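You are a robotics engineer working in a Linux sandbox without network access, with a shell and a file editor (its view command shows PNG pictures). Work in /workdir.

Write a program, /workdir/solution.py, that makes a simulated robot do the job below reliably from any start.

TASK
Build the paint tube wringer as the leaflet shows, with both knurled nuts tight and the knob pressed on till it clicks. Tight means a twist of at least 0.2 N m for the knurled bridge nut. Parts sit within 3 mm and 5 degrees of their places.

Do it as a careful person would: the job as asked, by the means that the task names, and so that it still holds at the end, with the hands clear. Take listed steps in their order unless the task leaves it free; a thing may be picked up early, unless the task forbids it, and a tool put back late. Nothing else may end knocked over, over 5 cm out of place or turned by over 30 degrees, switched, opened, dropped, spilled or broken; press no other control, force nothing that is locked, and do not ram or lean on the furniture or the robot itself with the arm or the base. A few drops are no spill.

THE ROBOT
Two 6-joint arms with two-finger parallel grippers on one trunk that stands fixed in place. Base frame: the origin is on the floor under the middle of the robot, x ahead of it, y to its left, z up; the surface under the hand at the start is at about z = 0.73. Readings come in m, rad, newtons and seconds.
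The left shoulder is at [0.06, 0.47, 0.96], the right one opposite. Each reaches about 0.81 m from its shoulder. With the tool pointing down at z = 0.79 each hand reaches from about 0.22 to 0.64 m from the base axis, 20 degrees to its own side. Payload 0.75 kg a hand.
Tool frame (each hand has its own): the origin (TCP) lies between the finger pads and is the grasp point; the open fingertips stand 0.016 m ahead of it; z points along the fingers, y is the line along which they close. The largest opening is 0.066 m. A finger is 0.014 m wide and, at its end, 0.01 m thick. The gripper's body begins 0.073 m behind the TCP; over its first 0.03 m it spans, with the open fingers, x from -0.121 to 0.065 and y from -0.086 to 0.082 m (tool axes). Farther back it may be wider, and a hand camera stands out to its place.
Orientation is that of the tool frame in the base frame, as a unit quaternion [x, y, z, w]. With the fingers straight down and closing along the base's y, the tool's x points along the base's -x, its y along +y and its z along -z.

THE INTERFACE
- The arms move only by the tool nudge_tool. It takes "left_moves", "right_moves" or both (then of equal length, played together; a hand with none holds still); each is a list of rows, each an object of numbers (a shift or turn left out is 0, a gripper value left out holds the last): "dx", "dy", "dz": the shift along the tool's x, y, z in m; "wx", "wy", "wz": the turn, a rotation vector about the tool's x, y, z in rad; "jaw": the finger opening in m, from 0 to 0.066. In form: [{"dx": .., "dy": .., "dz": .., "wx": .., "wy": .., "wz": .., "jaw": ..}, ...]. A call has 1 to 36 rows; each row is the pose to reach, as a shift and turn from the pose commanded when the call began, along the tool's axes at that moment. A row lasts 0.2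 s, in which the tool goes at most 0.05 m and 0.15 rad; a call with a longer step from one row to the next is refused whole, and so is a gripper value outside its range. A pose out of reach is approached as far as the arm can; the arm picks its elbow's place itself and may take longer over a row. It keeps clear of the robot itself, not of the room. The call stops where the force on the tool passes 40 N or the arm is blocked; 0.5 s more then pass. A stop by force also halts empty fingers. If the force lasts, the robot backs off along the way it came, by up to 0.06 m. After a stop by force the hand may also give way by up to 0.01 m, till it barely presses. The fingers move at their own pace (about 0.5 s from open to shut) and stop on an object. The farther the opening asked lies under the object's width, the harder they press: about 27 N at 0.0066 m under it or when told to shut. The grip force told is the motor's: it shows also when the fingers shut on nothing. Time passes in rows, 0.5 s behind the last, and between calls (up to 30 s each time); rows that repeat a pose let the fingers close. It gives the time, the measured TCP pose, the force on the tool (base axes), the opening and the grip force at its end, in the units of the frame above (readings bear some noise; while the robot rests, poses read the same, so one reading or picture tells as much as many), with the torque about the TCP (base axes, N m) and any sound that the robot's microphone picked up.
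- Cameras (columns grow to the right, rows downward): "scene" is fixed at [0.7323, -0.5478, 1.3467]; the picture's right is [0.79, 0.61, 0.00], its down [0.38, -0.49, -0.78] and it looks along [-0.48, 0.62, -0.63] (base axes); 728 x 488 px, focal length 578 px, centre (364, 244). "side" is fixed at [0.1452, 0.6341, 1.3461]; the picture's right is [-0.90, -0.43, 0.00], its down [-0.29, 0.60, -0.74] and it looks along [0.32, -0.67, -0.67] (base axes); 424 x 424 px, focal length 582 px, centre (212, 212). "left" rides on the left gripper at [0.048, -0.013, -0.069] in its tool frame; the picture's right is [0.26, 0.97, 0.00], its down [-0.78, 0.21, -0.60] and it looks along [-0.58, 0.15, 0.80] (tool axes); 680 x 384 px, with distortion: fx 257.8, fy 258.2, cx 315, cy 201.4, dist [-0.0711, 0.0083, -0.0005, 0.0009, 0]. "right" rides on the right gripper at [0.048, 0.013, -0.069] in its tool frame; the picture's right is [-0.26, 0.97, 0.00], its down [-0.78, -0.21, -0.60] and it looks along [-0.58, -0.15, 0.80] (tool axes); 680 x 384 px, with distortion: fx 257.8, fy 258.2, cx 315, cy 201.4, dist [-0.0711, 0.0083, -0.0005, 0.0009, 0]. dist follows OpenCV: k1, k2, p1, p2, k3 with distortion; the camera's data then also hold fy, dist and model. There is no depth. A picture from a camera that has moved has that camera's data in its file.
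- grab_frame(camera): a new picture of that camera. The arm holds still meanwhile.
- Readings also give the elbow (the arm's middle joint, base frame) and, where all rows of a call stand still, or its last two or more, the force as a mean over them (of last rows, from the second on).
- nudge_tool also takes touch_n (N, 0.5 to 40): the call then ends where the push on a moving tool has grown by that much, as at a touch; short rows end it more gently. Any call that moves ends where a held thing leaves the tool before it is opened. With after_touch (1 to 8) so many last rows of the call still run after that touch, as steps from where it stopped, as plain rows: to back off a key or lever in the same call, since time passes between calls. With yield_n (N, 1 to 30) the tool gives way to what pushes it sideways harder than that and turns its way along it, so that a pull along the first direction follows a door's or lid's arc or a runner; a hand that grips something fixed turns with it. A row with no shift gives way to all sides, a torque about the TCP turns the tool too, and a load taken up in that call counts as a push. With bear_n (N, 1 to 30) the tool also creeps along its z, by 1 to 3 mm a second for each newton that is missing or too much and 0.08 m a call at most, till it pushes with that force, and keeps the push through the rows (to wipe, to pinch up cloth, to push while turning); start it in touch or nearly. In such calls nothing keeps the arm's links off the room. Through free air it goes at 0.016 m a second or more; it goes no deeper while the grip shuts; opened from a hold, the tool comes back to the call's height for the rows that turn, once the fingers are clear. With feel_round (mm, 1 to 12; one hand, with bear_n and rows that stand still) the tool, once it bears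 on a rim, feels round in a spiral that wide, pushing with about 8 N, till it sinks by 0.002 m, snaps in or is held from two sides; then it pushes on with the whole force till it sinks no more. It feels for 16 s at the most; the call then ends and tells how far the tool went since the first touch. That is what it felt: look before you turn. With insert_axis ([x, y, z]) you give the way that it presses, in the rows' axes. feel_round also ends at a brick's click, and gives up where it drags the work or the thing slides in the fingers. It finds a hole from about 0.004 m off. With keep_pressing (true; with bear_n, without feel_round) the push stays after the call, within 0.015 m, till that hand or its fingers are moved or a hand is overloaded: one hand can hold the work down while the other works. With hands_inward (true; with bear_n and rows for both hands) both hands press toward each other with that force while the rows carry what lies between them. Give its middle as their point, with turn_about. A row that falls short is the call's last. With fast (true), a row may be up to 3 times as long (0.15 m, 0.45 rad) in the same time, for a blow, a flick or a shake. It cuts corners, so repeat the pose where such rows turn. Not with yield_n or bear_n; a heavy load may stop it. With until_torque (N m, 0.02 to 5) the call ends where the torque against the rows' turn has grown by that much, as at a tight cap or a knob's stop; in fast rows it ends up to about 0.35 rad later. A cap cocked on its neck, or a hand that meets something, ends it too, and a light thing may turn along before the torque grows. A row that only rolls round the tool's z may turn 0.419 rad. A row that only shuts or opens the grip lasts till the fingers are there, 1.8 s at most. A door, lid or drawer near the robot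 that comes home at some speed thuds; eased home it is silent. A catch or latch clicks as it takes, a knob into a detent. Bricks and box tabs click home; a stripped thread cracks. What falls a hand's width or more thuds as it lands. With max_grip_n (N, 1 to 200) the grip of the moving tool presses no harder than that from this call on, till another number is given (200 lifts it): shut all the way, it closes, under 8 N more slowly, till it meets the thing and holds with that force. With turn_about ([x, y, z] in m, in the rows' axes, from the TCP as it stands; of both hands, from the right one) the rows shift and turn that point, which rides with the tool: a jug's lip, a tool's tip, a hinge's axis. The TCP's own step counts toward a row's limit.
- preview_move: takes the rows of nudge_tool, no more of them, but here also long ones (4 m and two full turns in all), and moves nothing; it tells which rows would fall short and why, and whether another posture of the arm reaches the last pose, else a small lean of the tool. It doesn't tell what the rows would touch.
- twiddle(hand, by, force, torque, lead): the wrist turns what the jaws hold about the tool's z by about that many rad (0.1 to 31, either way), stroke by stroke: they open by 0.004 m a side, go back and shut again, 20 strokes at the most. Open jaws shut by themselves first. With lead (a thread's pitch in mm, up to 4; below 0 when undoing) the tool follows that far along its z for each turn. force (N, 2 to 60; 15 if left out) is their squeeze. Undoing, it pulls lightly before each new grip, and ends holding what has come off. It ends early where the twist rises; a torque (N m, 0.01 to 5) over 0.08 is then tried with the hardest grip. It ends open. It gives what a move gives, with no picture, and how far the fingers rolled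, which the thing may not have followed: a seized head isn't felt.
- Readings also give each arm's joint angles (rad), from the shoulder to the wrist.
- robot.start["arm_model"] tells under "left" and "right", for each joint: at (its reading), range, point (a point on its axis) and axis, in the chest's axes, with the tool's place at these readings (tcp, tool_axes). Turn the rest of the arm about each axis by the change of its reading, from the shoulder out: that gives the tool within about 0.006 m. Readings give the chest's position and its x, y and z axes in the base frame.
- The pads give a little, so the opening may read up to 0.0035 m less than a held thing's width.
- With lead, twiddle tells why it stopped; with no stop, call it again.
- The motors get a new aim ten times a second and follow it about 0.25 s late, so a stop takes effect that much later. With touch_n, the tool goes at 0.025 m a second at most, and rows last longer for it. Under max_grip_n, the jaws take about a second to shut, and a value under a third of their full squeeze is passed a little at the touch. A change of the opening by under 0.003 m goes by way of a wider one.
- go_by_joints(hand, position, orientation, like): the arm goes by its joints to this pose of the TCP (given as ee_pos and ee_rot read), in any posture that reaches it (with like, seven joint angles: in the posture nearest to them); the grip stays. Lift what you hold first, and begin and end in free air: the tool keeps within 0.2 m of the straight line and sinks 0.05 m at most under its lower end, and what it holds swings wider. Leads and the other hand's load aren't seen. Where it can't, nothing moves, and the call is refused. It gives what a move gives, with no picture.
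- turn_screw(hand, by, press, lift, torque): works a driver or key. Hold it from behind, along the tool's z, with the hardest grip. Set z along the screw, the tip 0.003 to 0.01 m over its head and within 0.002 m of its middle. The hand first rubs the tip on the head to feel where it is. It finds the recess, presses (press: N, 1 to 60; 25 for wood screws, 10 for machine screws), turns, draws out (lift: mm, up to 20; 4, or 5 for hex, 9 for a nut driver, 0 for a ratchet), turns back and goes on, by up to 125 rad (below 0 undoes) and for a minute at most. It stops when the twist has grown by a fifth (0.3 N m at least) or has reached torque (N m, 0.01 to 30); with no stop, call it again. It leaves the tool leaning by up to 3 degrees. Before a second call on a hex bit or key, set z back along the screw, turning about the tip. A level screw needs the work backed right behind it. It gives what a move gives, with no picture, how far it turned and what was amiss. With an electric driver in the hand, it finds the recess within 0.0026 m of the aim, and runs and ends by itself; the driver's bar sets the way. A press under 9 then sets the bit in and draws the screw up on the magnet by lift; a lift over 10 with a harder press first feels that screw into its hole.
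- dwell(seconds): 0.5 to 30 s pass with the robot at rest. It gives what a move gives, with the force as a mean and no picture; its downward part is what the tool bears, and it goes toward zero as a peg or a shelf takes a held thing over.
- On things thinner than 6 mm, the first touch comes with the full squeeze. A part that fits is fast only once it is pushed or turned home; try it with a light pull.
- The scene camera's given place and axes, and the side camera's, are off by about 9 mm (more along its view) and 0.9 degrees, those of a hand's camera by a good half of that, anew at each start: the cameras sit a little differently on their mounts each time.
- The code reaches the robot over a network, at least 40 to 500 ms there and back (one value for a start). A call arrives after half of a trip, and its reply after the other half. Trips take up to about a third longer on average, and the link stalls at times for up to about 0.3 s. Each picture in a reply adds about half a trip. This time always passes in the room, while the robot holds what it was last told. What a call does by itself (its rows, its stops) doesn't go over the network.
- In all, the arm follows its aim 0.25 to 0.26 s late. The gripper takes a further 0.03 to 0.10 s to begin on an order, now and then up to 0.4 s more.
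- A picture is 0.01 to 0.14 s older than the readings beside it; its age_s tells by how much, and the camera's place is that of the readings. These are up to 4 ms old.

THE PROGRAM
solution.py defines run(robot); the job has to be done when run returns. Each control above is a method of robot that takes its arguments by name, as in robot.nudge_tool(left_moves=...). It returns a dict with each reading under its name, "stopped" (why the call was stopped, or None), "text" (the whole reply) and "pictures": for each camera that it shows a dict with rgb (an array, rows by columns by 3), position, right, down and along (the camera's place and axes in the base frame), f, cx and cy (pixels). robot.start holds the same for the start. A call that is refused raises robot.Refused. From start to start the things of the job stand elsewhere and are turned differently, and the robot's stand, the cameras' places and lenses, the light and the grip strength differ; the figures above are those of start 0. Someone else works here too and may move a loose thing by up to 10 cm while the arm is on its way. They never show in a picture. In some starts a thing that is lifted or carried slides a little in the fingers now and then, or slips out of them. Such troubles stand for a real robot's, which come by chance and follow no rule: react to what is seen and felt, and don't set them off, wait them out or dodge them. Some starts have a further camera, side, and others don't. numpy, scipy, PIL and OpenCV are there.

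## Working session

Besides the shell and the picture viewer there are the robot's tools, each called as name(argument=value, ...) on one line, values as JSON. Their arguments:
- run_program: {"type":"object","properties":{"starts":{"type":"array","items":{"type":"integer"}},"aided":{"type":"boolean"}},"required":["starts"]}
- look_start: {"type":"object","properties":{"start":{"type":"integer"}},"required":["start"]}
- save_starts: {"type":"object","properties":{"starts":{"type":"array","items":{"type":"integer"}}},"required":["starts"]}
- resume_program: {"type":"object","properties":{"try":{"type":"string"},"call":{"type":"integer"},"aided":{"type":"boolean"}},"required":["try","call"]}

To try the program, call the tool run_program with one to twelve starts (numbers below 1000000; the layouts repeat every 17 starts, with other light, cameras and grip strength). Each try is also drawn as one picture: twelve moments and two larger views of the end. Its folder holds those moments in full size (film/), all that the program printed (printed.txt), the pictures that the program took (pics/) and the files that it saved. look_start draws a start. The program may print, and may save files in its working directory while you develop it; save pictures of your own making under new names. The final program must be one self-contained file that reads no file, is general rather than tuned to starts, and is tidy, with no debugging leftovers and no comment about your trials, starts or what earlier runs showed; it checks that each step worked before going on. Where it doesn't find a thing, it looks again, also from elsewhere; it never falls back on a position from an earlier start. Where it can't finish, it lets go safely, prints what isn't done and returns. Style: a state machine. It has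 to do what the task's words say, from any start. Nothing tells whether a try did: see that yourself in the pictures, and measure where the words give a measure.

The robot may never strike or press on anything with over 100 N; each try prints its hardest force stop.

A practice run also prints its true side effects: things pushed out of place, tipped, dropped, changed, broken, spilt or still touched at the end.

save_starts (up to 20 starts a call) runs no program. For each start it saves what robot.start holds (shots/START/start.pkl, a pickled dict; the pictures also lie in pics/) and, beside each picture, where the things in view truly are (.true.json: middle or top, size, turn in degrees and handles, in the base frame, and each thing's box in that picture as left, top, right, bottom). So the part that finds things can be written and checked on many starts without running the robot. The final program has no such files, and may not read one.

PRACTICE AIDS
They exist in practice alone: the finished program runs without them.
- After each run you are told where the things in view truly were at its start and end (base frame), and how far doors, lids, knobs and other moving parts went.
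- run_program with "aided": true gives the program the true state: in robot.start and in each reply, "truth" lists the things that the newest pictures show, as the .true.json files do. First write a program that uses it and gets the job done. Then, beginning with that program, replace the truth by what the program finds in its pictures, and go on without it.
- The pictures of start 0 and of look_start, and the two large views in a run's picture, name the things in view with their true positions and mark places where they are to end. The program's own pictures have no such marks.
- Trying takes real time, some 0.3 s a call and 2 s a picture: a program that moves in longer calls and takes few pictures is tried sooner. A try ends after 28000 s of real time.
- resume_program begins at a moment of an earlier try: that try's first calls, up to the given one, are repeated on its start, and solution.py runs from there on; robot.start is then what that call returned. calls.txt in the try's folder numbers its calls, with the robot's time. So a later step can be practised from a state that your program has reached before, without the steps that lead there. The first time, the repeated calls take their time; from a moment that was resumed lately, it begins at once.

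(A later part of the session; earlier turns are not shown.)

```bash
cd /workdir; cat src/10_geometry* src/25_shapes* src/27_parts*
```

```text
"""Builds the paint tube wringer: rollers, bridge, two nuts, knob.

All places are kept in the work mat's frame: the origin is the middle of the mat's top face, x points away
from the robot, y to its left, z up. The mat's printed grid tells where a hand camera truly is; from that
each arm is calibrated, and the parts are measured by fitting their shapes to the edges in the pictures.
"""
from contextlib import suppress
from functools import cached_property
from itertools import chain

import cv2
import numpy as np
from scipy.optimize import least_squares
from scipy.spatial import ConvexHull
from scipy.spatial.transform import Rotation

# ---------------------------------------------------------------------------------------------- geometry

EX, EY, EZ = np.eye(3)
MM = 0.001
DOWN = np.diag([-1.0, 1.0, -1.0])


class Trouble(Exception):
    """A step did not work."""


def pose(rot=None, pos=None):
    out = np.eye(4)
    if rot is not None:
        out[:3, :3] = rot
    if pos is not None:
        out[:3, 3] = pos
    return out


def turn(vector):
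    return cv2.Rodrigues(np.asarray(vector, float))[0]


def turn_of(rot):
    return Rotation.from_matrix(rot).as_rotvec()


def rot_y(angle):
    c, s = np.cos(angle), np.sin(angle)
    return np.array([[c, 0, s], [0, 1, 0], [-s, 0, c]])


def rot_z(angle):
    c, s = np.cos(angle), np.sin(angle)
    return np.array([[c, -s, 0], [s, c, 0], [0, 0, 1]])


def inverse(a):
    return pose(a[:3, :3].T, -a[:3, :3].T @ a[:3, 3])


def carry(a, points):
    return np.asarray(points, float) @ a[:3, :3].T + a[:3, 3]


def shifted(a, shift):
    return pose(a[:3, :3], a[:3, 3] + shift)


def stepped(a, step):
    """The pose shifted by step[:3] and turned about its own origin by step[3:], both in the outer axes."""
    return pose(turn(step[3:]) @ a[:3, :3], a[:3, 3] + step[:3])


def gap(a, b):
    """The step that takes pose b to pose a."""
    return np.r_[a[:3, 3] - b[:3, 3], turn_of(a[:3, :3] @ b[:3, :3].T)]


def norm(v, axis=-1):
    return np.linalg.norm(v, axis=axis)


def unit(v):
    v = np.asarray(v, float)
    return v / (norm(v)[..., None] + 1e-12)


def sideways(vectors, axis):
    return vectors - (vectors @ axis)[..., None] * axis


def angle_between(a, b):
    return np.arccos(np.clip(unit(a) @ unit(b), -1, 1))


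def swing(a, b):
    """The least rotation that takes direction a to direction b."""
    return turn(unit(np.cross(a, b)) * angle_between(a, b))


def nearest_rotation(matrix):
    u, _, vt = np.linalg.svd(matrix)
    return u @ vt


def yaw_of(a):
    return np.arctan2(a[1, 0], a[0, 0])


def wrap(angle):
    return (angle + np.pi) % (2 * np.pi) - np.pi


# ---------------------------------------------------------------------------------------------- shapes

def block(xs, ys, zs):
    return np.array([[x, y, z] for x in xs for y in ys for z in zs], float)


def ring(radius, height, sides=24, at=(0, 0)):
    angles = np.arange(sides) * 2 * np.pi / sides
    return np.c_[at[0] + radius * np.cos(angles), at[1] + radius * np.sin(angles), np.full(sides, height)]


def rod(*rings, sides=24, at=(0, 0)):
    """A round body along z from (radius, height) pairs."""
    return np.concatenate([ring(radius, height, sides, at) for radius, height in rings])


def prism(outline, ys):
    return np.array([[x, y, z] for x, z in outline for y in ys], float)


PAD = block((-7, 7), (0, 10), (0, 16)) * MM
FINGER = [(16, -1.5, 8.5, 0, 2.5), (0, -8, 12.5, 1, 9.5), (-20, -16, 19.5, 2.2, 18.5), (-42, -27, 29, 3.5, 26),
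          (-52, -27, 29, 4, 28), (-73, -22, 23, 5, 28)]


def finger(opening, side):
    """A finger's cross-sections in the tool's frame, from its tip back."""
    return np.array([[[x, side * (y + opening / MM / 2), z] for x, y in ((a, c), (b, c), (b, d), (a, d))]
                     for z, a, b, c, d in FINGER]) * MM


def finger_mask(view, mount, opening):
    mask = np.zeros((view.height, view.width), np.uint8)
    for side in (-1, 1):
        sections = finger(opening, side)
        for near, far in zip(sections, sections[1:]):
            points = np.linspace(near, far, 8).reshape(-1, 3)
            points = points[unit(points - mount[:3, 3]) @ mount[:3, 2] > 0.2]
            if len(points) > 2:
                cv2.fillConvexPoly(mask, cv2.convexHull(view.project(points, mount).round().astype(np.int32)), 1)
    return grow(mask, 5)


class Shape:
    """A rigid thing as a union of convex bodies (corner points in mm), with points along its edges."""

    def __init__(self, bodies, holes=(), step=2.0):
        self.bodies = [np.asarray(body, float) * MM for body in bodies]
        self.planes, rows = [], []
        for body in self.bodies:
            hull = ConvexHull(body)
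            self.planes.append(np.unique(hull.equations.round(6), axis=0))
            for i, j in ((i, j) for i, beside in enumerate(hull.neighbors) for j in beside if i < j):
                one, other = hull.equations[[i, j], :3]
                if one @ other < 0.9995:
                    a, b = body[np.intersect1d(hull.simplices[i], hull.simplices[j])]
                    count = max(1, round(norm(b - a) / MM / step))
                    rows += [[a + (b - a) * (k + 0.5) / count, unit(b - a), one, other] for k in range(count)]
        sharp = [one @ other < 0.8 for _, _, one, other in rows]
        for points, facing in holes:
            tangents = unit(np.roll(points, -1, 0) - np.roll(points, 1, 0))
            rows += [[point * MM, tangent, facing, facing] for point, tangent in zip(points, tangents)]
            sharp += [True] * len(points)
        self.points, self.tangents, self.one, self.other = np.moveaxis(np.array(rows), 1, 0)
        self.sharp = np.array(sharp)
        self.corners = np.concatenate(self.bodies)
        self.middle = (self.corners.min(0) + self.corners.max(0)) / 2
        self.radius = norm(self.corners - self.middle).max()

    def hides(self, place, eye, points):
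        """Which of the points lie behind this thing, as seen from the eye."""
        eye, points = carry(inverse(place), eye), carry(inverse(place), points)
        hidden = np.zeros(len(points), bool)
        near = np.nonzero(norm(np.cross(unit(points - eye), self.middle - eye)) < self.radius)[0]
        for planes in self.planes if len(near) else ():
            start, rate = planes[:, :3] @ eye + planes[:, 3] + 0.15 * MM, (points[near] - eye) @ planes[:, :3].T
            cut = -start / np.where(np.abs(rate) < 1e-12, 1e-12, rate)
            hidden[near] |= np.where(rate < 0, cut, 0).max(1).clip(0) < np.where(rate >= 0, cut, 1).min(1).clip(max=1)
        return hidden

    def edges(self, place, view, others=()):
        """The edge points that the view shows, their directions, and which of them belong to the outline."""
        eye = view.place[:3, 3]
        sight = carry(inverse(place), eye) - self.points
        one, other = (sight * self.one).sum(1) > 0, (sight * self.other).sum(1) > 0
        index = np.nonzero((one != other) | (one & self.sharp))[0]
        index = index[view.shows(carry(place, self.points[index]), 6)]
        for shape, where in [(self, place), *others]:
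            index = index[~shape.hides(where, eye, carry(place, self.points[index]))]
        return carry(place, self.points[index]), self.tangents[index] @ place[:3, :3].T, (one != other)[index]


COLOUR_MIX = np.array([[1, 1, 1], [2.5, -2.5, 0], [1, 1, -2]]).T / 3
CLEAR_EDGE = 0.06


def edge_peaks(view, points, tangents, span):
    """For each model point: its pixel, the direction across its edge, and the colour steps along that line."""
    pixels = view.project(points)
    along = unit(view.project(points + 0.1 * MM * tangents) - pixels)
    across = along[:, ::-1] * [-1, 1]
    steps = np.arange(-span - 1, span + 1.01, 0.5)
    probe = pixels[:, None, None] + steps[:, None, None] * across[:, None, None] + np.c_[[-1.2, 0, 1.2]] * along[:, None, None]
    colours = sample(view.soft, probe).mean(2)
    change = norm((colours[:, 2:] - colours[:, :-2]) @ COLOUR_MIX) / (colours.mean((1, 2))[:, None] + 25)
    a, b, c = change[:, :-2], change[:, 1:-1], change[:, 2:]
    offsets = steps[2:-2] + 0.25 * np.clip((a - c) / np.minimum(a - 2 * b + c, -1e-9), -1, 1)
    strength = np.where((b > a) & (b >= c), b ** 2 / (b ** 2 + CLEAR_EDGE ** 2), 0)
    return pixels, across, offsets, strength * (0.5 + 0.5 * b / (change.max(1, keepdims=True) + 1e-9))


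def fit(shape, guess, views, spread, others=(), spans=(8, 4, 3)):
    """Moves the shape onto the pictures' edges. The spread (six deviations in the outer axes, or their
    covariance) tells how far from the guess it may be. Gives the pose and a score from 0 to 1."""
    spread = np.asarray(spread, float)
    trust = np.linalg.inv(np.diag(spread ** 2) if spread.ndim == 1 else spread)
    place, score = guess, 0.0
    for span in spans:
        slopes, offsets, strengths = [], [], []
        for view in views:
            points, tangents, _ = shape.edges(place, view, others)
            if len(points):
                pixels, across, offset, strength = edge_peaks(view, points, tangents, span)
                slope = np.stack([((view.project(points + 1e-5 * e) - pixels) * across).sum(1) for e in np.eye(3)], 1) / 1e-5
                slopes.append(np.c_[slope, np.cross(points - place[:3, 3], slope)])
                offsets.append(offset)
                strengths.append(strength)
        if sum(map(len, slopes)) < 12:
            return place, 0.0
        slope, offset, strength = map(np.concatenate, (slopes, offsets, strengths))
        step, away = np.zeros(6), gap(place, guess)
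        for width in np.geomspace(span / 2.5, max(0.6, span / 7), 7):
            miss = offset - (slope @ step)[:, None]
            belief = strength * np.exp(-(miss / width) ** 2 / 2)
            belief /= belief.sum(1, keepdims=True) + 0.15
            weight = 0.5 / max(1, width) ** 2
            step += np.linalg.solve(weight * slope.T @ (slope * belief.sum(1)[:, None]) + trust,
                                    weight * slope.T @ (belief * miss).sum(1) - trust @ (away + step))
        place = stepped(place, step)
        score = (strength * np.exp(-(offset - (slope @ step)[:, None]) ** 2 / 2)).max(1).mean()
    return place, score


def best_of(fits):
    return max(fits, key=lambda found: found[1])


# ---------------------------------------------------------------------------------------------- the kit

SLOT_X, STUD_X, STUD_Y, STUD_TOP, CHEEK_TOP = 20.0, 37.0, 40.0, 93.3, 74.0
BRIDGE_THICK = 9.0
SHAFT_END = 67.6
ALONG_SHAFT = turn([np.pi / 2, 0, 0])


def frame_shape():
    bodies = [block((-55, 59.6), (-57.8, 57.8), (5, 15)), block((-49.3, -20.6), (-25.3, 25.3), (15, 19.5)),
              prism([(-9.7, 15), (52, 15), (46, CHEEK_TOP), (2, CHEEK_TOP)], (46, 49.7))]
    for side in (-1, 1):
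        faces = (34.2 * side, 46 * side)
        bodies += [prism([(-9.7, 15), (15.7, 15), (15.7, 69), (13.8, CHEEK_TOP), (2, CHEEK_TOP)], faces),
                   prism([(52, 15), (24.3, 15), (24.3, 69), (26.2, CHEEK_TOP), (46, CHEEK_TOP)], faces),
                   block((14, 26), faces, (15, 33.7)),
                   rod((2.7, CHEEK_TOP), (2.7, STUD_TOP - 1), (1.8, STUD_TOP), sides=12, at=(STUD_X, STUD_Y * side))]
    return Shape(bodies, step=3)


def roller_shape(long_end):
    return Shape([rod((10.8, -32.5), (10.8, 32.5)), rod((3, -44.3), (3.8, -43.3), (3.8, long_end - 1), (3, long_end), sides=12)])


FRAME = frame_shape()
STEEL, BRASS = roller_shape(SHAFT_END), roller_shape(44.3)
BRIDGE = Shape([block((-23, 23), (-51.9, 51.9), (0, BRIDGE_THICK))] + [block((-10, -4), (y - 4, y + 4), (-8, 0)) for y in (-40, 40)],
               [(ring(3.2, z, 12, (10, y)), way * EZ) for y in (-STUD_Y, STUD_Y) for z, way in ((BRIDGE_THICK, 1), (0, -1))])
NUT = Shape([rod((13.85, 4), (13.85, 13.2), (13.15, 14), sides=32), rod((6.5, 0), (6.5, 4), sides=16)],
            [(ring(3.2, 14, 12), EZ), (ring(3.2, 0, 12), -EZ)])
KNOB = Shape([rod((18.8, 8), (18.8, 19.8), (16, 23), sides=36), rod((9.5, 0), (9.5, 8), sides=20)], [(ring(4, 0, 10), -EZ)])


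FIXTURES = Shape([block((x - 15, x + 15), (y - 5, y + 5), (0, 19)) for x in (-60, 40) for y in (134, 216)]
                 + [block((46, 88), (y - 5, y + 5), (0, 9)) for y in (-145, -195)] + [rod((4, 0), (4, 12), sides=8, at=(-105, -165))], step=20)
ROBOT_FRONT = 0.195
ROBOT_SLAB = Shape([block((-300, 179), (-700, 700), (770, 836))], step=500)


def spread_about(place, deviations, origin):
    """The covariance at an origin, in the outer axes, of deviations along and about the axes of a place."""
    lever = np.kron(np.eye(2), place[:3, :3])
    lever[:3, 3:] = np.cross(place[:3, :3].T, origin - place[:3, 3]).T
    return lever @ np.diag(np.asarray(deviations) ** 2) @ lever.T
```

```bash
cd /workdir; cat src/20_camera* src/30_arm*
```

```text
# ---------------------------------------------------------------------------------------------- pictures

MAT_HALF = np.array([0.17, 0.26])
MAT_HEIGHT = 0.738
TABLE = -0.008
PITCH = 0.02
GRID_X = np.arange(-0.15, 0.151, PITCH)
GRID_Y = np.arange(-0.24, 0.241, PITCH)
GRID = np.array([[[x, y, 0], [0, PITCH, 0]] for x in GRID_X for y in GRID_Y[:-1]]
                + [[[x, y, 0], [PITCH, 0, 0]] for x in GRID_X[:-1] for y in GRID_Y])


def sample(image, pixels):
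    """The image's values at these pixel places; zero outside it."""
    flat = pixels.reshape(-1, 2).astype(np.float32)
    count = len(flat)
    flat = np.concatenate([flat, np.zeros((256 - count % 256, 2), np.float32)]).reshape(-1, 256, 2)
    out = cv2.remap(image, flat, None, cv2.INTER_LINEAR, borderMode=cv2.BORDER_CONSTANT)
    return out.reshape((-1,) + image.shape[2:])[:count].reshape(pixels.shape[:-1] + image.shape[2:])


def shrink(mask, size):
    return cv2.erode(mask.astype(np.uint8), np.ones((size, size), np.uint8)) > 0


def grow(mask, size):
    return cv2.dilate(mask.astype(np.uint8), np.ones((size, size), np.uint8)) > 0


class View:
    """One picture, its lens and the place of its camera."""

    def __init__(self, picture):
        self.rgb = np.asarray(picture["rgb"])
        self.focal = np.array([picture["f"], picture.get("fy", picture["f"])], float)
        self.centre = np.array([picture["cx"], picture["cy"]], float)
        self.dist = np.array(picture.get("dist", [0] * 5), float)
        axes = np.c_[picture["right"], picture["down"], picture["along"]]
        self.read = pose(nearest_rotation(axes), picture["position"])
        self.place = self.read
        self.height, self.width = self.rgb.shape[:2]
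        self.located = False
        self.tool = None
        self.fingers = np.zeros((self.height, self.width), bool)
        self.mat_colour = None

    @cached_property
    def soft(self):
        return cv2.GaussianBlur(self.rgb.astype(np.float32), (0, 0), 0.7)

    def green(self):
        r, g, b = np.moveaxis(self.soft, 2, 0)
        total = r + g + b + 12
        return (g - r > 0.035 * total) & (g - b > 0.005 * total)

    def pale(self):
        """Pixels much brighter than the mat and of little colour, as the table's are."""
        rgb, green = self.soft, self.green()
        level = np.median(rgb[green].sum(1)) if green.any() else 200
        return (rgb.sum(2) > 1.5 * level) & (rgb[..., 0] < 1.45 * rgb[..., 2]) & ~green

    def tinted(self, tint, points):
        """Which of the points look like this material. The mat's colour is the white balance."""
        colours = sample(self.soft, self.project(points))
        r, g, b = np.moveaxis(np.log((colours + 4) / (self.mat_colour + 4)), -1, 0)
        light, warm, yellow = (r + g + b) / 3, r - g, g - b
        plain = (warm > 0.12) & (warm < 0.45) & (yellow < 0.15)
        return {"red": (warm > 0.65) & (yellow < 0.25),
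                "gold": (warm > 0.12) & (yellow > 0.15) & (yellow > warm - 0.2),
                "black": plain & (light < 0.42) & (yellow < warm - 0.27),
                "cream": plain & (light > 0.45) & (yellow > warm - 0.305) | (colours[..., :2].min(-1) > 243),
                "grey": plain & (light > 0.1)}[tint]

    def _distort(self, x, y):
        k1, k2, p1, p2, k3 = self.dist
        r2 = np.minimum(x * x + y * y, 6)
        gain = 1 + r2 * (k1 + r2 * (k2 + r2 * k3))
        return gain, 2 * p1 * x * y + p2 * (r2 + 2 * x * x), p1 * (r2 + 2 * y * y) + 2 * p2 * x * y

    def project(self, points, place=None):
        place = self.place if place is None else place
        local = (np.asarray(points, float) - place[:3, 3]) @ place[:3, :3]
        depth = np.maximum(local[..., 2], 1e-4)
        x, y = local[..., 0] / depth, local[..., 1] / depth
        gain, dx, dy = self._distort(x, y)
        return np.stack([x * gain + dx, y * gain + dy], -1) * self.focal + self.centre

    def rays(self, pixels):
        """Directions in the camera's axes."""
        seen = (np.asarray(pixels, float) - self.centre) / self.focal
        x, y = seen[..., 0], seen[..., 1]
        for _ in range(8):
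            gain, dx, dy = self._distort(x, y)
            x, y = (seen[..., 0] - dx) / gain, (seen[..., 1] - dy) / gain
        return np.stack([x, y, np.ones_like(x)], -1)

    def on_plane(self, pixels, height):
        way = self.rays(pixels) @ self.place[:3, :3].T
        return self.place[:3, 3] + way * ((height - self.place[2, 3]) / np.minimum(way[..., 2], -1e-3))[..., None]

    def shows(self, points, margin=2):
        """Which of the points lie in the picture, clear of the hand's own fingers."""
        points = np.asarray(points, float)
        ahead = unit(points - self.place[:3, 3]) @ self.place[:3, 2] > 0.4
        u, v = np.moveaxis(self.project(points), -1, 0)
        inside = ahead & (u >= margin) & (v >= margin) & (u < self.width - 1 - margin) & (v < self.height - 1 - margin)
        return inside & ~self.fingers[np.where(inside, v, 0).round().astype(int), np.where(inside, u, 0).round().astype(int)]


class GridFit:
    """Finds where a camera truly is from the mat's printed grid."""

    def __init__(self, view):
        self.view = view
        self.mat = view.green()
        self.inner = shrink(self.mat, 3).astype(np.float32)
        self.light = np.log(view.rgb.astype(np.float32).sum(2) + 20)

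    def run(self, guess, blind):
        """Sets the view's place; blind means that the guess may be degrees and centimetres off."""
        view = self.view
        view.place = guess
        if blind:
            view.located = self._lock() and self._refine((4, 2)) and self._choose_cell(guess) and self._refine((2, 2))
        else:
            view.located = self._refine((4, 2, 2))
            miss = gap(view.place, guess)
            view.located = view.located and norm(miss[:3]) < 7 * MM and norm(miss[3:]) < 0.03
        if not view.located:
            view.place = guess
        return view.located

    def _lines(self, span):
        """Model points on the grid, where each was seen, and the direction across its line."""
        view = self.view
        points = GRID[:, 0, None] + GRID[:, 1, None] * np.linspace(0.12, 0.88, 13)[None, :, None]
        points = points[view.shows(points[:, 6])]
        pixels = view.project(points)
        along = pixels[:, -1] - pixels[:, 0]
        across = unit(along[:, ::-1] * [-1, 1])
        beside = points[:, 6] + unit(points[:, -1] - points[:, 0])[:, [1, 0, 2]] * PITCH
        spacing = np.abs(((view.project(beside) - pixels[:, 6]) * across).sum(1))
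        use = (sample(self.inner, pixels[:, 6]) > 0.9) & (norm(along) > 5) & (spacing > 7)
        points, pixels, across, spacing = points[use, 6], pixels[use], across[use], spacing[use]
        if len(points) == 0:
            return points, pixels[:, 6], across
        steps = np.arange(-span - 3, span + 3.01, 0.5)
        probe = pixels[:, :, None] + steps[None, None, :, None] * across[:, None, None]
        light, on_mat = sample(self.light, probe), sample(self.inner, probe) > 0.99
        light = cv2.GaussianBlur(light.reshape(-1, len(steps)), (7, 1), 1.2).reshape(light.shape)
        rise, fall = light[..., 5:-5] - light[..., :-10], light[..., 5:-5] - light[..., 10:]
        valid = on_mat[..., 5:-5] & on_mat[..., :-10] & on_mat[..., 10:]
        steps, count = steps[5:-5], valid.sum(1)
        ridge = (np.clip(np.minimum(rise, fall) / 2 + (rise + fall) / 4, -0.15, 0.15) * valid).sum(1)
        ridge = ridge / np.maximum(count, 1) * (count >= 7) * (np.abs(steps) < spacing[:, None] / 2)
        rows, top = np.arange(len(ridge)), ridge[:, 1:-1].argmax(1) + 1
        a, b, c = ridge[rows, top - 1], ridge[rows, top], ridge[rows, top + 1]
        offset = steps[top] + 0.25 * (a - c) / np.minimum(a - 2 * b + c, -1e-9)
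        good = (b > 0.008) & (b >= a) & (b >= c) & (a > 0) & (c > 0)
        return points[good], (pixels[:, 6] + offset[:, None] * across)[good], across[good]

    def _refine(self, spans):
        view, start = self.view, self.view.place
        trust = 1 / np.r_[[0.01] * 3, [0.05] * 3] ** 2
        for span in spans:
            points, seen, across = self._lines(span)
            if len(points) < 30:
                return False
            scale = span / 3 if span > 2 else 0.35

            def errors(place):
                return ((view.project(points, place) - seen) * across).sum(1)

            for _ in range(3):
                error = errors(view.place)
                slope = np.stack([(errors(stepped(view.place, e * 1e-5)) - error) / 1e-5 for e in np.eye(6)], 1)
                weight = 1 / (scale ** 2 + error ** 2)
                normal = slope.T @ (slope * weight[:, None]) + np.diag(trust)
                pull = slope.T @ (weight * error) + gap(view.place, start) * trust
                view.place = stepped(view.place, -np.linalg.solve(normal, pull))
        view.information = normal
        close = np.abs(errors(view.place)) < 0.5
        return close.sum() >= 30 and close.mean() > 0.8

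    def _ridges(self):
        """Rays through bright line pixels on the mat, and the normals of the planes that hold those lines."""
        view = self.view
        ridge = cv2.GaussianBlur(self.light, (0, 0), 0.9) - cv2.GaussianBlur(self.light, (0, 0), 2.2)
        ridge = np.clip(ridge * shrink(self.mat, 7), -0.03, 0.03)
        du, dv = cv2.Sobel(ridge, -1, 1, 0), cv2.Sobel(ridge, -1, 0, 1)
        uu, uv, vv = (cv2.GaussianBlur(k, (0, 0), 3) for k in (du * du, du * dv, dv * dv))
        v, u = np.nonzero((np.hypot(uu - vv, 2 * uv) > 0.55 * (uu + vv)) & (ridge > 0.004))
        every = max(1, len(u) // 4000)
        u, v = u[::every], v[::every]
        slant = np.arctan2(2 * uv[v, u], uu[v, u] - vv[v, u]) / 2
        rays = view.rays(np.c_[u, v])
        return unit(rays), unit(np.cross(rays, view.rays(np.c_[u - np.sin(slant), v + np.cos(slant)])))

    def _lock(self):
        """The camera's axes from the lines' directions, its height from their spacing, its place within a cell."""
        view = self.view
        rays, normals = self._ridges()
        if len(rays) < 100:
            return False
        rot = view.place[:3, :3]
        for scale in (0.1, 0.1, 0.05, 0.05, 0.03, 0.03, 0.02, 0.02):
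            turned = normals @ rot.T
            family = (np.abs(turned[:, 1]) < np.abs(turned[:, 0])).astype(int)
            error, slope = (turned * np.eye(3)[family]).sum(1), np.cross(turned, np.eye(3)[family])
            weight = 1 / (1 + (error / scale) ** 2) ** 2
            normal = slope.T @ (slope * weight[:, None]) + 1e-3 * np.eye(3)
            rot = turn(-np.linalg.solve(normal, slope.T @ (weight * error))) @ rot
        use = np.abs(error) < 0.15
        rays, family = rays[use] @ rot.T, family[use]
        if min((family == 0).sum(), (family == 1).sum()) < 20:
            return False
        x_axis, y_axis = (self._vanishing(rays[family == k], k) for k in (0, 1))
        fix = nearest_rotation(np.array([x_axis, y_axis, np.cross(x_axis, y_axis)]))
        rays = rays @ fix.T
        steep = rays[:, 2] < -0.55
        rays, family = rays[steep], family[steep]
        if min((family == 0).sum(), (family == 1).sum()) < 20:
            return False
        heights = view.place[2, 3] + np.arange(-0.03, 0.03, 0.0005)
        spread = np.where(family == 1, rays[:, 0], rays[:, 1]) / -rays[:, 2]
        waves = np.exp(2j * np.pi * np.outer(heights, spread) / PITCH)
        waves = np.c_[waves[:, family == 1].mean(1), waves[:, family == 0].mean(1)]
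        best = np.abs(waves).sum(1).argmax()
        xy = np.array([GRID_X[0], GRID_Y[0]]) - np.angle(waves[best]) * PITCH / (2 * np.pi)
        xy += PITCH * np.round((view.place[:2, 3] - xy) / PITCH)
        view.place = pose(fix @ rot, [*xy, heights[best]])
        return True

    @staticmethod
    def _vanishing(rays, k):
        """The direction near axis k about which the rays bunch most sharply into lines."""
        rays, best = rays[::max(1, len(rays) // 700)], np.zeros(2)
        for side, rise, width in ((0.005, 0.008, 0.003), (0.001, 0.0016, 0.002)):
            tries = best + np.array([[i * side, j * rise] for i in range(-5, 6) for j in range(-10, 11)])
            angles = np.arctan2(rays[:, 1 - k] - tries[:, :1] * rays[:, k], tries[:, 1:] * rays[:, k] - rays[:, 2])
            size = int(np.pi / width) + 1
            bins = np.clip((angles + np.pi / 2) / width, 0, size - 1).astype(int) + size * np.arange(len(tries))[:, None]
            counts = np.bincount(bins.ravel(), minlength=size * len(tries)).reshape(len(tries), size)
            best = tries[((counts[:, 1:] + counts[:, :-1]) ** 2).sum(1).argmax()]
        axis = np.zeros(3)
        axis[k], axis[1 - k], axis[2] = 1, best[0], best[1]
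        return unit(axis)

    def _choose_cell(self, guess):
        """The grid repeats; the mat's outline tells by how many whole cells the place is off."""
        view = self.view
        cells = np.stack(np.meshgrid(np.arange(-0.24, 0.241, PITCH), np.arange(-0.33, 0.331, PITCH), [0.0]), -1)
        cells = cells.reshape(-1, 3)
        points = cells[:, None] + np.array([[i, j, 0] for i in (-5, 0, 5) for j in (-5, 0, 5)]) * MM
        votes = sample(self.inner - 0.4 * view.pale().astype(np.float32), view.project(points))
        votes = (votes * view.shows(points)).mean(1)
        shifts = PITCH * np.array([[i, j, 0] for i in range(-3, 4) for j in range(-3, 4)])
        scores = np.array([votes[(np.abs(cells + s)[:, :2] < MAT_HALF).all(1)].sum()
                           - (norm(view.place[:3, 3] + s - guess[:3, 3]) / 0.025) ** 2 / 2 for s in shifts])
        view.place = shifted(view.place, shifts[scores.argmax()])
        return np.diff(np.sort(scores))[-1] > 1.5


def find_mat(views):
    """The mat's pose in the robot's base frame, to a centimetre or two."""
    step = 0.005
    xs, ys = np.arange(0.0, 0.9, step), np.arange(-0.7, 0.7, step)
    best = (-np.inf, None)
    marks = [view.green().astype(np.float32) - 0.5 * view.pale().astype(np.float32) for view in views]
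    for yaw in np.radians(np.arange(-30, 31, 2)):
        points = np.stack(np.meshgrid(xs, ys, [MAT_HEIGHT], indexing="ij"), -1)[:, :, 0] @ rot_z(yaw).T
        votes = sum(sample(mark, view.project(points)) * view.shows(points) for mark, view in zip(marks, views))
        size = tuple(int(n) | 1 for n in np.round(2 * MAT_HALF[::-1] / step))
        score = cv2.blur(votes.astype(np.float32), size, borderType=cv2.BORDER_CONSTANT)
        if score.max() > best[0]:
            best = (score.max(), pose(rot_z(yaw), points[score >= 0.998 * score.max()].mean(0)))
    if best[0] < 0.15:
        raise Trouble("the work mat is not in view")
    return best[1]


# ---------------------------------------------------------------------------------------------- arms

UPPER_ARM, ELBOW_OFFSET, FOREARM, HAND = 0.3059, 0.1959, 0.300, 0.1998
REACH, EASY_REACH = 0.592, 0.58
OPEN = 0.066
MOST_TRIM = np.array([0, 0, 0, 0.04, 0.025, 0.05])
ROW_KEYS = ("dx", "dy", "dz", "wx", "wy", "wz")


def forward(shoulder, q):
    """Tool pose for the angles of waist, shoulder, elbow, forearm roll, wrist bend and wrist roll."""
    waist = rot_z(q[0])
    forearm = waist @ rot_y(q[1] + q[2])
    tool = forearm @ rot_z(q[3]) @ rot_y(q[4]) @ rot_z(q[5])
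    upper = waist @ rot_y(q[1] + ELBOW_OFFSET)[:, 2]
    return pose(tool, shoulder + upper * UPPER_ARM + forearm[:, 2] * FOREARM + tool[:, 2] * HAND)


def backward(shoulder, tool):
    """The joint angles for a tool pose, with the elbow up."""
    wrist = tool[:3, 3] - tool[:3, 2] * HAND - shoulder
    span = np.clip(norm(wrist), 0.05, UPPER_ARM + FOREARM - 1e-6)
    waist, slope = np.arctan2(wrist[1], wrist[0]), np.arctan2(np.hypot(wrist[0], wrist[1]), wrist[2])
    upper = slope - np.arccos((UPPER_ARM ** 2 + span ** 2 - FOREARM ** 2) / (2 * UPPER_ARM * span)) - ELBOW_OFFSET
    fore = slope + np.arccos((FOREARM ** 2 + span ** 2 - UPPER_ARM ** 2) / (2 * FOREARM * span))
    rest = (rot_z(waist) @ rot_y(fore)).T @ tool[:3, :3]
    return np.array([waist, upper, fore - upper, np.arctan2(rest[1, 2], rest[0, 2]),
                     np.arccos(np.clip(rest[2, 2], -1, 1)), np.arctan2(rest[2, 1], -rest[2, 0])])


class Calibration:
    """Turns an arm's read joint angles into its true pose: joint zeros, the arm's foot, the camera's mount."""

    SPREAD = np.r_[0.02, 0.01, 0.01, 0.05, 0.04, 0.06, 0.03, 0.03, 0.005, 0.005, 0.005, 0.03, [0.006] * 3, [0.007] * 3]

    def __init__(self, shoulder, base, mount):
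        self.shoulder, self.base_guess, self.mount_guess = shoulder, base, mount
        self.sightings = []
        self._set(np.zeros(18))

    def _set(self, values):
        self.values, self.zeros = values, values[:6]
        self.base = stepped(self.base_guess, values[6:12])
        self.mount = stepped(self.mount_guess, values[12:])

    def tool(self, q):
        return self.base @ forward(self.shoulder, q + self.zeros)

    def joints(self, tool):
        return backward(self.shoulder, inverse(self.base) @ tool) - self.zeros

    def add(self, q, view):
        lever = np.eye(6)
        lever[:3, 3:] = np.cross(np.eye(3), view.place[:3, 2] * 0.085).T
        spread = lever @ np.linalg.inv(view.information) @ lever.T + np.diag(np.r_[[0.25 * MM] * 3, [0.0008] * 3] ** 2)
        self.sightings.append((q, view.place, np.linalg.cholesky(np.linalg.inv(spread)).T @ lever))

        def errors(values):
            self._set(values)
            misses = [weight @ gap(place, self.tool(q) @ self.mount) for q, place, weight in self.sightings]
            return np.concatenate(misses + [values / self.SPREAD])

        self._set(least_squares(errors, self.values, x_scale=self.SPREAD, loss="soft_l1", f_scale=3, max_nfev=8).x)


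class Friction:
    """How far each joint trails its command: a sag, and a dead band against the way it moves."""

    def __init__(self):
        self.state = np.c_[[0, -18, -9, 0, 0, 0], [5.5, 14, 5.5, 2.5, 3, 3.5]] * 1e-3
        self.spread = np.array([np.diag([5e-3, 2.5e-3]) ** 2] * 6)

    def lag(self, ways):
        return self.state[:, 0] + ways * self.state[:, 1]

    def unsettle(self, amount):
        self.spread += np.diag([amount, amount / 3]) ** 2

    def learn(self, ways, lags, noise):
        for j in np.nonzero(np.abs(ways) > 0.9)[0]:
            row = np.array([1, ways[j]])
            gain = self.spread[j] @ row / (row @ self.spread[j] @ row + noise ** 2)
            self.state[j] += gain * np.clip(lags[j] - row @ self.state[j], -0.012, 0.012)
            self.spread[j] -= np.outer(gain, row @ self.spread[j])
        self.state[:, 1] = np.clip(self.state[:, 1], 0.001, 0.03)


class Arm:
    """One arm with its camera. Poses given to it and taken from it are true ones, in the mat's frame."""

    def __init__(self, robot, side, mat, sounds):
        start = robot.start
        self.robot, self.side = robot, side
        self.outward = 1 if side == "left" else -1
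        self.shoulder = np.array(start["chest position"]) + start["arm_model"][side]["point"][1]
        self.sounds = sounds
        self.note(start)
        self.command = self.read
        self.model = Calibration(self.shoulder, inverse(mat), inverse(self.read) @ View(start["pictures"][side]).read)
        self.friction = Friction()
        self.ways, self.trim = np.zeros((2, 6))
        self.aim = self.q
        self.touch_up = np.eye(4)
        self.mat_colours = []

    def note(self, reply):
        self.read = pose(Rotation.from_quat(reply[self.side + "_ee_rot"]).as_matrix(), reply[self.side + "_ee_pos"])
        self.q = backward(self.shoulder, self.read)
        self.opening = reply[self.side + "_gripper_width"]
        self.force = np.array(reply.get(self.side + "_mean force", reply[self.side + "_contact_force"]))
        self.torque = np.array(reply[self.side + "_ft_torque"])
        self.sounds += [line for line in reply.get("text", "").splitlines() if line.startswith("heard")]
        self.reply = reply
        return reply

    @property
    def tool(self):
        return self.touch_up @ self.model.tool(self.q)

    @property
    def root(self):
        return carry(self.model.base, self.shoulder)

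    def joints(self, tool):
        return self.model.joints(inverse(self.touch_up) @ tool)

    def stretch(self, tool):
        return norm(tool[:3, 3] - tool[:3, 2] * HAND - self.root)

    def reaches(self, tool, limit=REACH):
        if not 0.25 < self.stretch(tool) < limit:
            return False
        q = self.joints(tool)
        return q[1] < 1.195 and abs(q[3]) < 2.0 and 0.3 < q[4] < 2.1 and abs(q[5]) < 2.95

    def pulled_in(self, tool):
        """The pose, moved toward the shoulder as far as it is out of reach."""
        while self.stretch(tool) > REACH + 0.008:
            tool = shifted(tool, unit(self.root - tool[:3, 3] + tool[:3, 2] * HAND) * MM)
        return tool

    def way_through(self, goals):
        """The tool's poses on the way, and whether the wrist stays clear of its straight position."""
        route = np.array(self.route(self.q, goals, 0.012))
        smooth = route[:, 4].min() > min(0.25, self.q[4] - 0.02) and np.abs(route[:, 3]).max() < 2.3
        return [self.touch_up @ self.model.tool(q) for q in route], smooth

    def look(self, learn=False):
        """A picture from the hand camera, with the camera's true place."""
        view = View(self.robot.grab_frame(camera=self.side)["pictures"][self.side])
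        self.read = view.read @ inverse(self.model.mount_guess)
        self.q = backward(self.shoulder, self.read)
        view.fingers = finger_mask(view, self.model.mount, self.opening)
        guess = self.model.tool(self.q) @ self.model.mount
        fit = GridFit(view)
        if len(self.model.sightings) < 6 or not fit.run(guess, blind=False):
            fit.run(guess, blind=True)
            if len(self.model.sightings) >= 6 and norm(gap(view.place, guess)[:3]) > 8 * MM:
                view.place, view.located = guess, False
        if view.located and learn:
            self.model.add(self.q, view)
        elif view.located:
            self.touch_up = view.place @ inverse(guess)
        else:
            view.place = self.touch_up @ guess
        view.tool = view.place @ inverse(self.model.mount)
        if learn or not self.mat_colours:
            green = view.green()
            self.mat_colours.append(np.median(view.soft[green], 0) if green.any() else [70, 90, 80])
        view.mat_colour = np.median(self.mat_colours, 0)
        return view

    def _route(self, start, goal, speed):
        """Joint angles along a straight line of the tool; the wrist roll goes the way its range allows."""
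        a, b = forward(self.shoulder, start), forward(self.shoulder, goal)
        tip = turn_of(swing(a[:3, 2], b[:3, 2]))
        spin = abs(goal[5] - start[5]) + abs(goal[0] - start[0]) + abs(goal[3] - start[3]) + norm(tip)
        count = max(norm(b[:3, 3] - a[:3, 3]) / speed, spin / min(0.12, speed * 8))
        shares = np.arange(1, int(count) + 2) / (int(count) + 1)
        if count > 4:
            shares = np.r_[shares[0] / 3, shares[:-1], 1 - shares[0] / 3, 1 - shares[0] / 9, 1]
        route = []
        for share in shares:
            q = backward(self.shoulder, pose(turn(tip * share) @ a[:3, :3], a[:3, 3] + share * (b - a)[:3, 3]))
            q[5] = start[5] + share * (goal[5] - start[5])
            route.append(q)
        return route

    def route(self, start, goals, speed):
        route = [start]
        for goal in goals:
            route += self._route(route[-1], self.joints(goal), speed)
        return route

    def _send(self, commands):
        """Plays commanded poses, split where a step or a call would be too long."""
        poses, last = [], self.command
        for command in commands:
            step = gap(command, last)
            parts = int(max(norm(step[:3]) / 0.048, norm(step[3:]) / 0.145)) + 1
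            poses += [stepped(last, step * (k + 1) / parts) for k in range(parts)]
            last = command
        while poses:
            batch, poses = poses[:36], poses[36:]
            local = [inverse(self.command) @ p for p in batch]
            rows = [dict(zip(ROW_KEYS, np.r_[p[:3, 3], turn_of(p[:3, :3])].tolist())) for p in local]
            reply = self.note(self.robot.nudge_tool(**{self.side + "_moves": rows}))
            if reply["stopped"] or "short by" in reply["text"]:
                self.command, self.aim = self.read, self.q
                raise Trouble(f"{reply['stopped'] or 'a pose was out of reach'}")
            self.command = batch[-1]

    def follow(self, route, wait=1):
        """Plays joint angles, each joint led by its friction. The first row is where the arm is meant to be now."""
        commands, held = [], route[0].copy()
        for q in route[1:]:
            moving = np.abs(q - held) > 0.0006
            self.ways = np.where(moving, np.sign(q - held), self.ways)
            held = np.where(moving, q, held)
            commands.append(forward(self.shoulder, q + self.trim + self.friction.lag(self.ways)))
        self.aim = route[-1]
        self.friction.unsettle(0.0008 + 0.006 * min(np.abs(route[-1] - route[0])[:5].max(), 0.6))
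        self._send(commands + commands[-1:] * wait)

    def move(self, *goals, speed=0.03, free=True, wait=1):
        """Goes straight from goal to goal. Not free: the tool may touch something, so nothing is learnt from its lag."""
        route = self.route(self.q if free else self.aim, goals, speed)
        self.trim = self.trim * (not free)
        self.follow(route, wait)
        if free:
            lags = backward(self.shoulder, self.command) - self.q
            self.friction.learn(self.ways, lags, 0.0015 + 0.12 * min(speed, np.abs(route[-1] - route[0]).max() / 3))

    def swing_round(self, tools, first, last, wait=1):
        """Carries the tool through some of these closely spaced poses; joints that hardly take part rest in the middle of their play."""
        route = np.array([self.joints(tool) for tool in tools])
        still = np.ptp(route, axis=0) < 0.005
        route[:, still], self.ways[still] = route[:, still].mean(0), 0
        self.follow(route[first:last + 1], wait)

    def bend(self, points, misses, axis):
        """Shifts points that ride with the tool across an axis by the wrist alone, whose joints stick least."""
        now = carry(self.model.tool(self.q), points)
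        slopes = np.array([(carry(self.model.tool(self.q + 1e-4 * e), points) - now) / 1e-4 for e in np.eye(6)[3:]])
        slopes = sideways(slopes, axis).reshape(3, -1)
        step = np.r_[0, 0, 0, np.linalg.solve(slopes @ slopes.T + 1e-4 * np.eye(3), slopes @ misses.ravel())]
        trim = np.clip(self.trim + step, -MOST_TRIM, MOST_TRIM)
        command = forward(self.shoulder, backward(self.shoulder, self.command) + trim - self.trim)
        self.trim = trim
        self._send([command] * 2)

    def wiggle(self, radius):
        """Circles the fingers twice by the wrist, to free a part that rests on an edge."""
        middle, commands = backward(self.shoulder, self.command), []
        for angle, share in zip(np.arange(20) * np.pi / 4, np.interp(np.arange(20), (-1, 4, 14, 18), (0, 1, 1, 0))):
            roll, bend = share * radius / HAND * np.array([np.sin(angle) / np.sin(self.q[4]), np.cos(angle)])
            commands.append(forward(self.shoulder, middle + [0, 0, 0, roll, bend, -roll * np.cos(self.q[4])]))
        self._send(commands)

    def settle(self, goal, points, axis, within, along=np.inf, tries=6):
        """Corrects the pose till points that ride with the tool are where the goal puts them, across and along an axis."""
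        for left in range(tries, -1, -1):
            misses = carry(goal, points) - carry(self.tool, points)
            level, aside = abs(misses.mean(0) @ axis) < along, norm(sideways(misses, axis)).max()
            LOG("  settle", misses.mean(0) * 1e3, aside * 1e3)
            if level and aside < within:
                return True
            if left and level and (aside < 3 * MM or along == np.inf):
                self.bend(points, sideways(misses, axis), axis)
            elif left:
                self.move(goal, speed=0.008)
        return False

    def relax(self):
        """Takes away what push the arm has on the thing that it holds or touches."""
        self.ways, self.trim = np.zeros((2, 6))
        self.follow([self.q] * 2)

    def set_jaws(self, opening):
        self.note(self.robot.nudge_tool(**{self.side + "_moves": [{"jaw": float(opening)}] * 3}))

    def reset_command(self, goal=None):
        """Goes by the joints to a pose in free air, so that the commanded pose is known exactly again."""
        self.aim = self.q if goal is None else self.joints(goal)
        self.command = forward(self.shoulder, self.aim + self.friction.lag(0))
        self.ways, self.trim = np.zeros((2, 6))
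        self.note(self.robot.go_by_joints(hand=self.side, position=self.command[:3, 3].tolist(),
                                          orientation=Rotation.from_matrix(self.command[:3, :3]).as_quat().tolist(),
                                          like=self.reply[self.side + "_joint angles"]))
```

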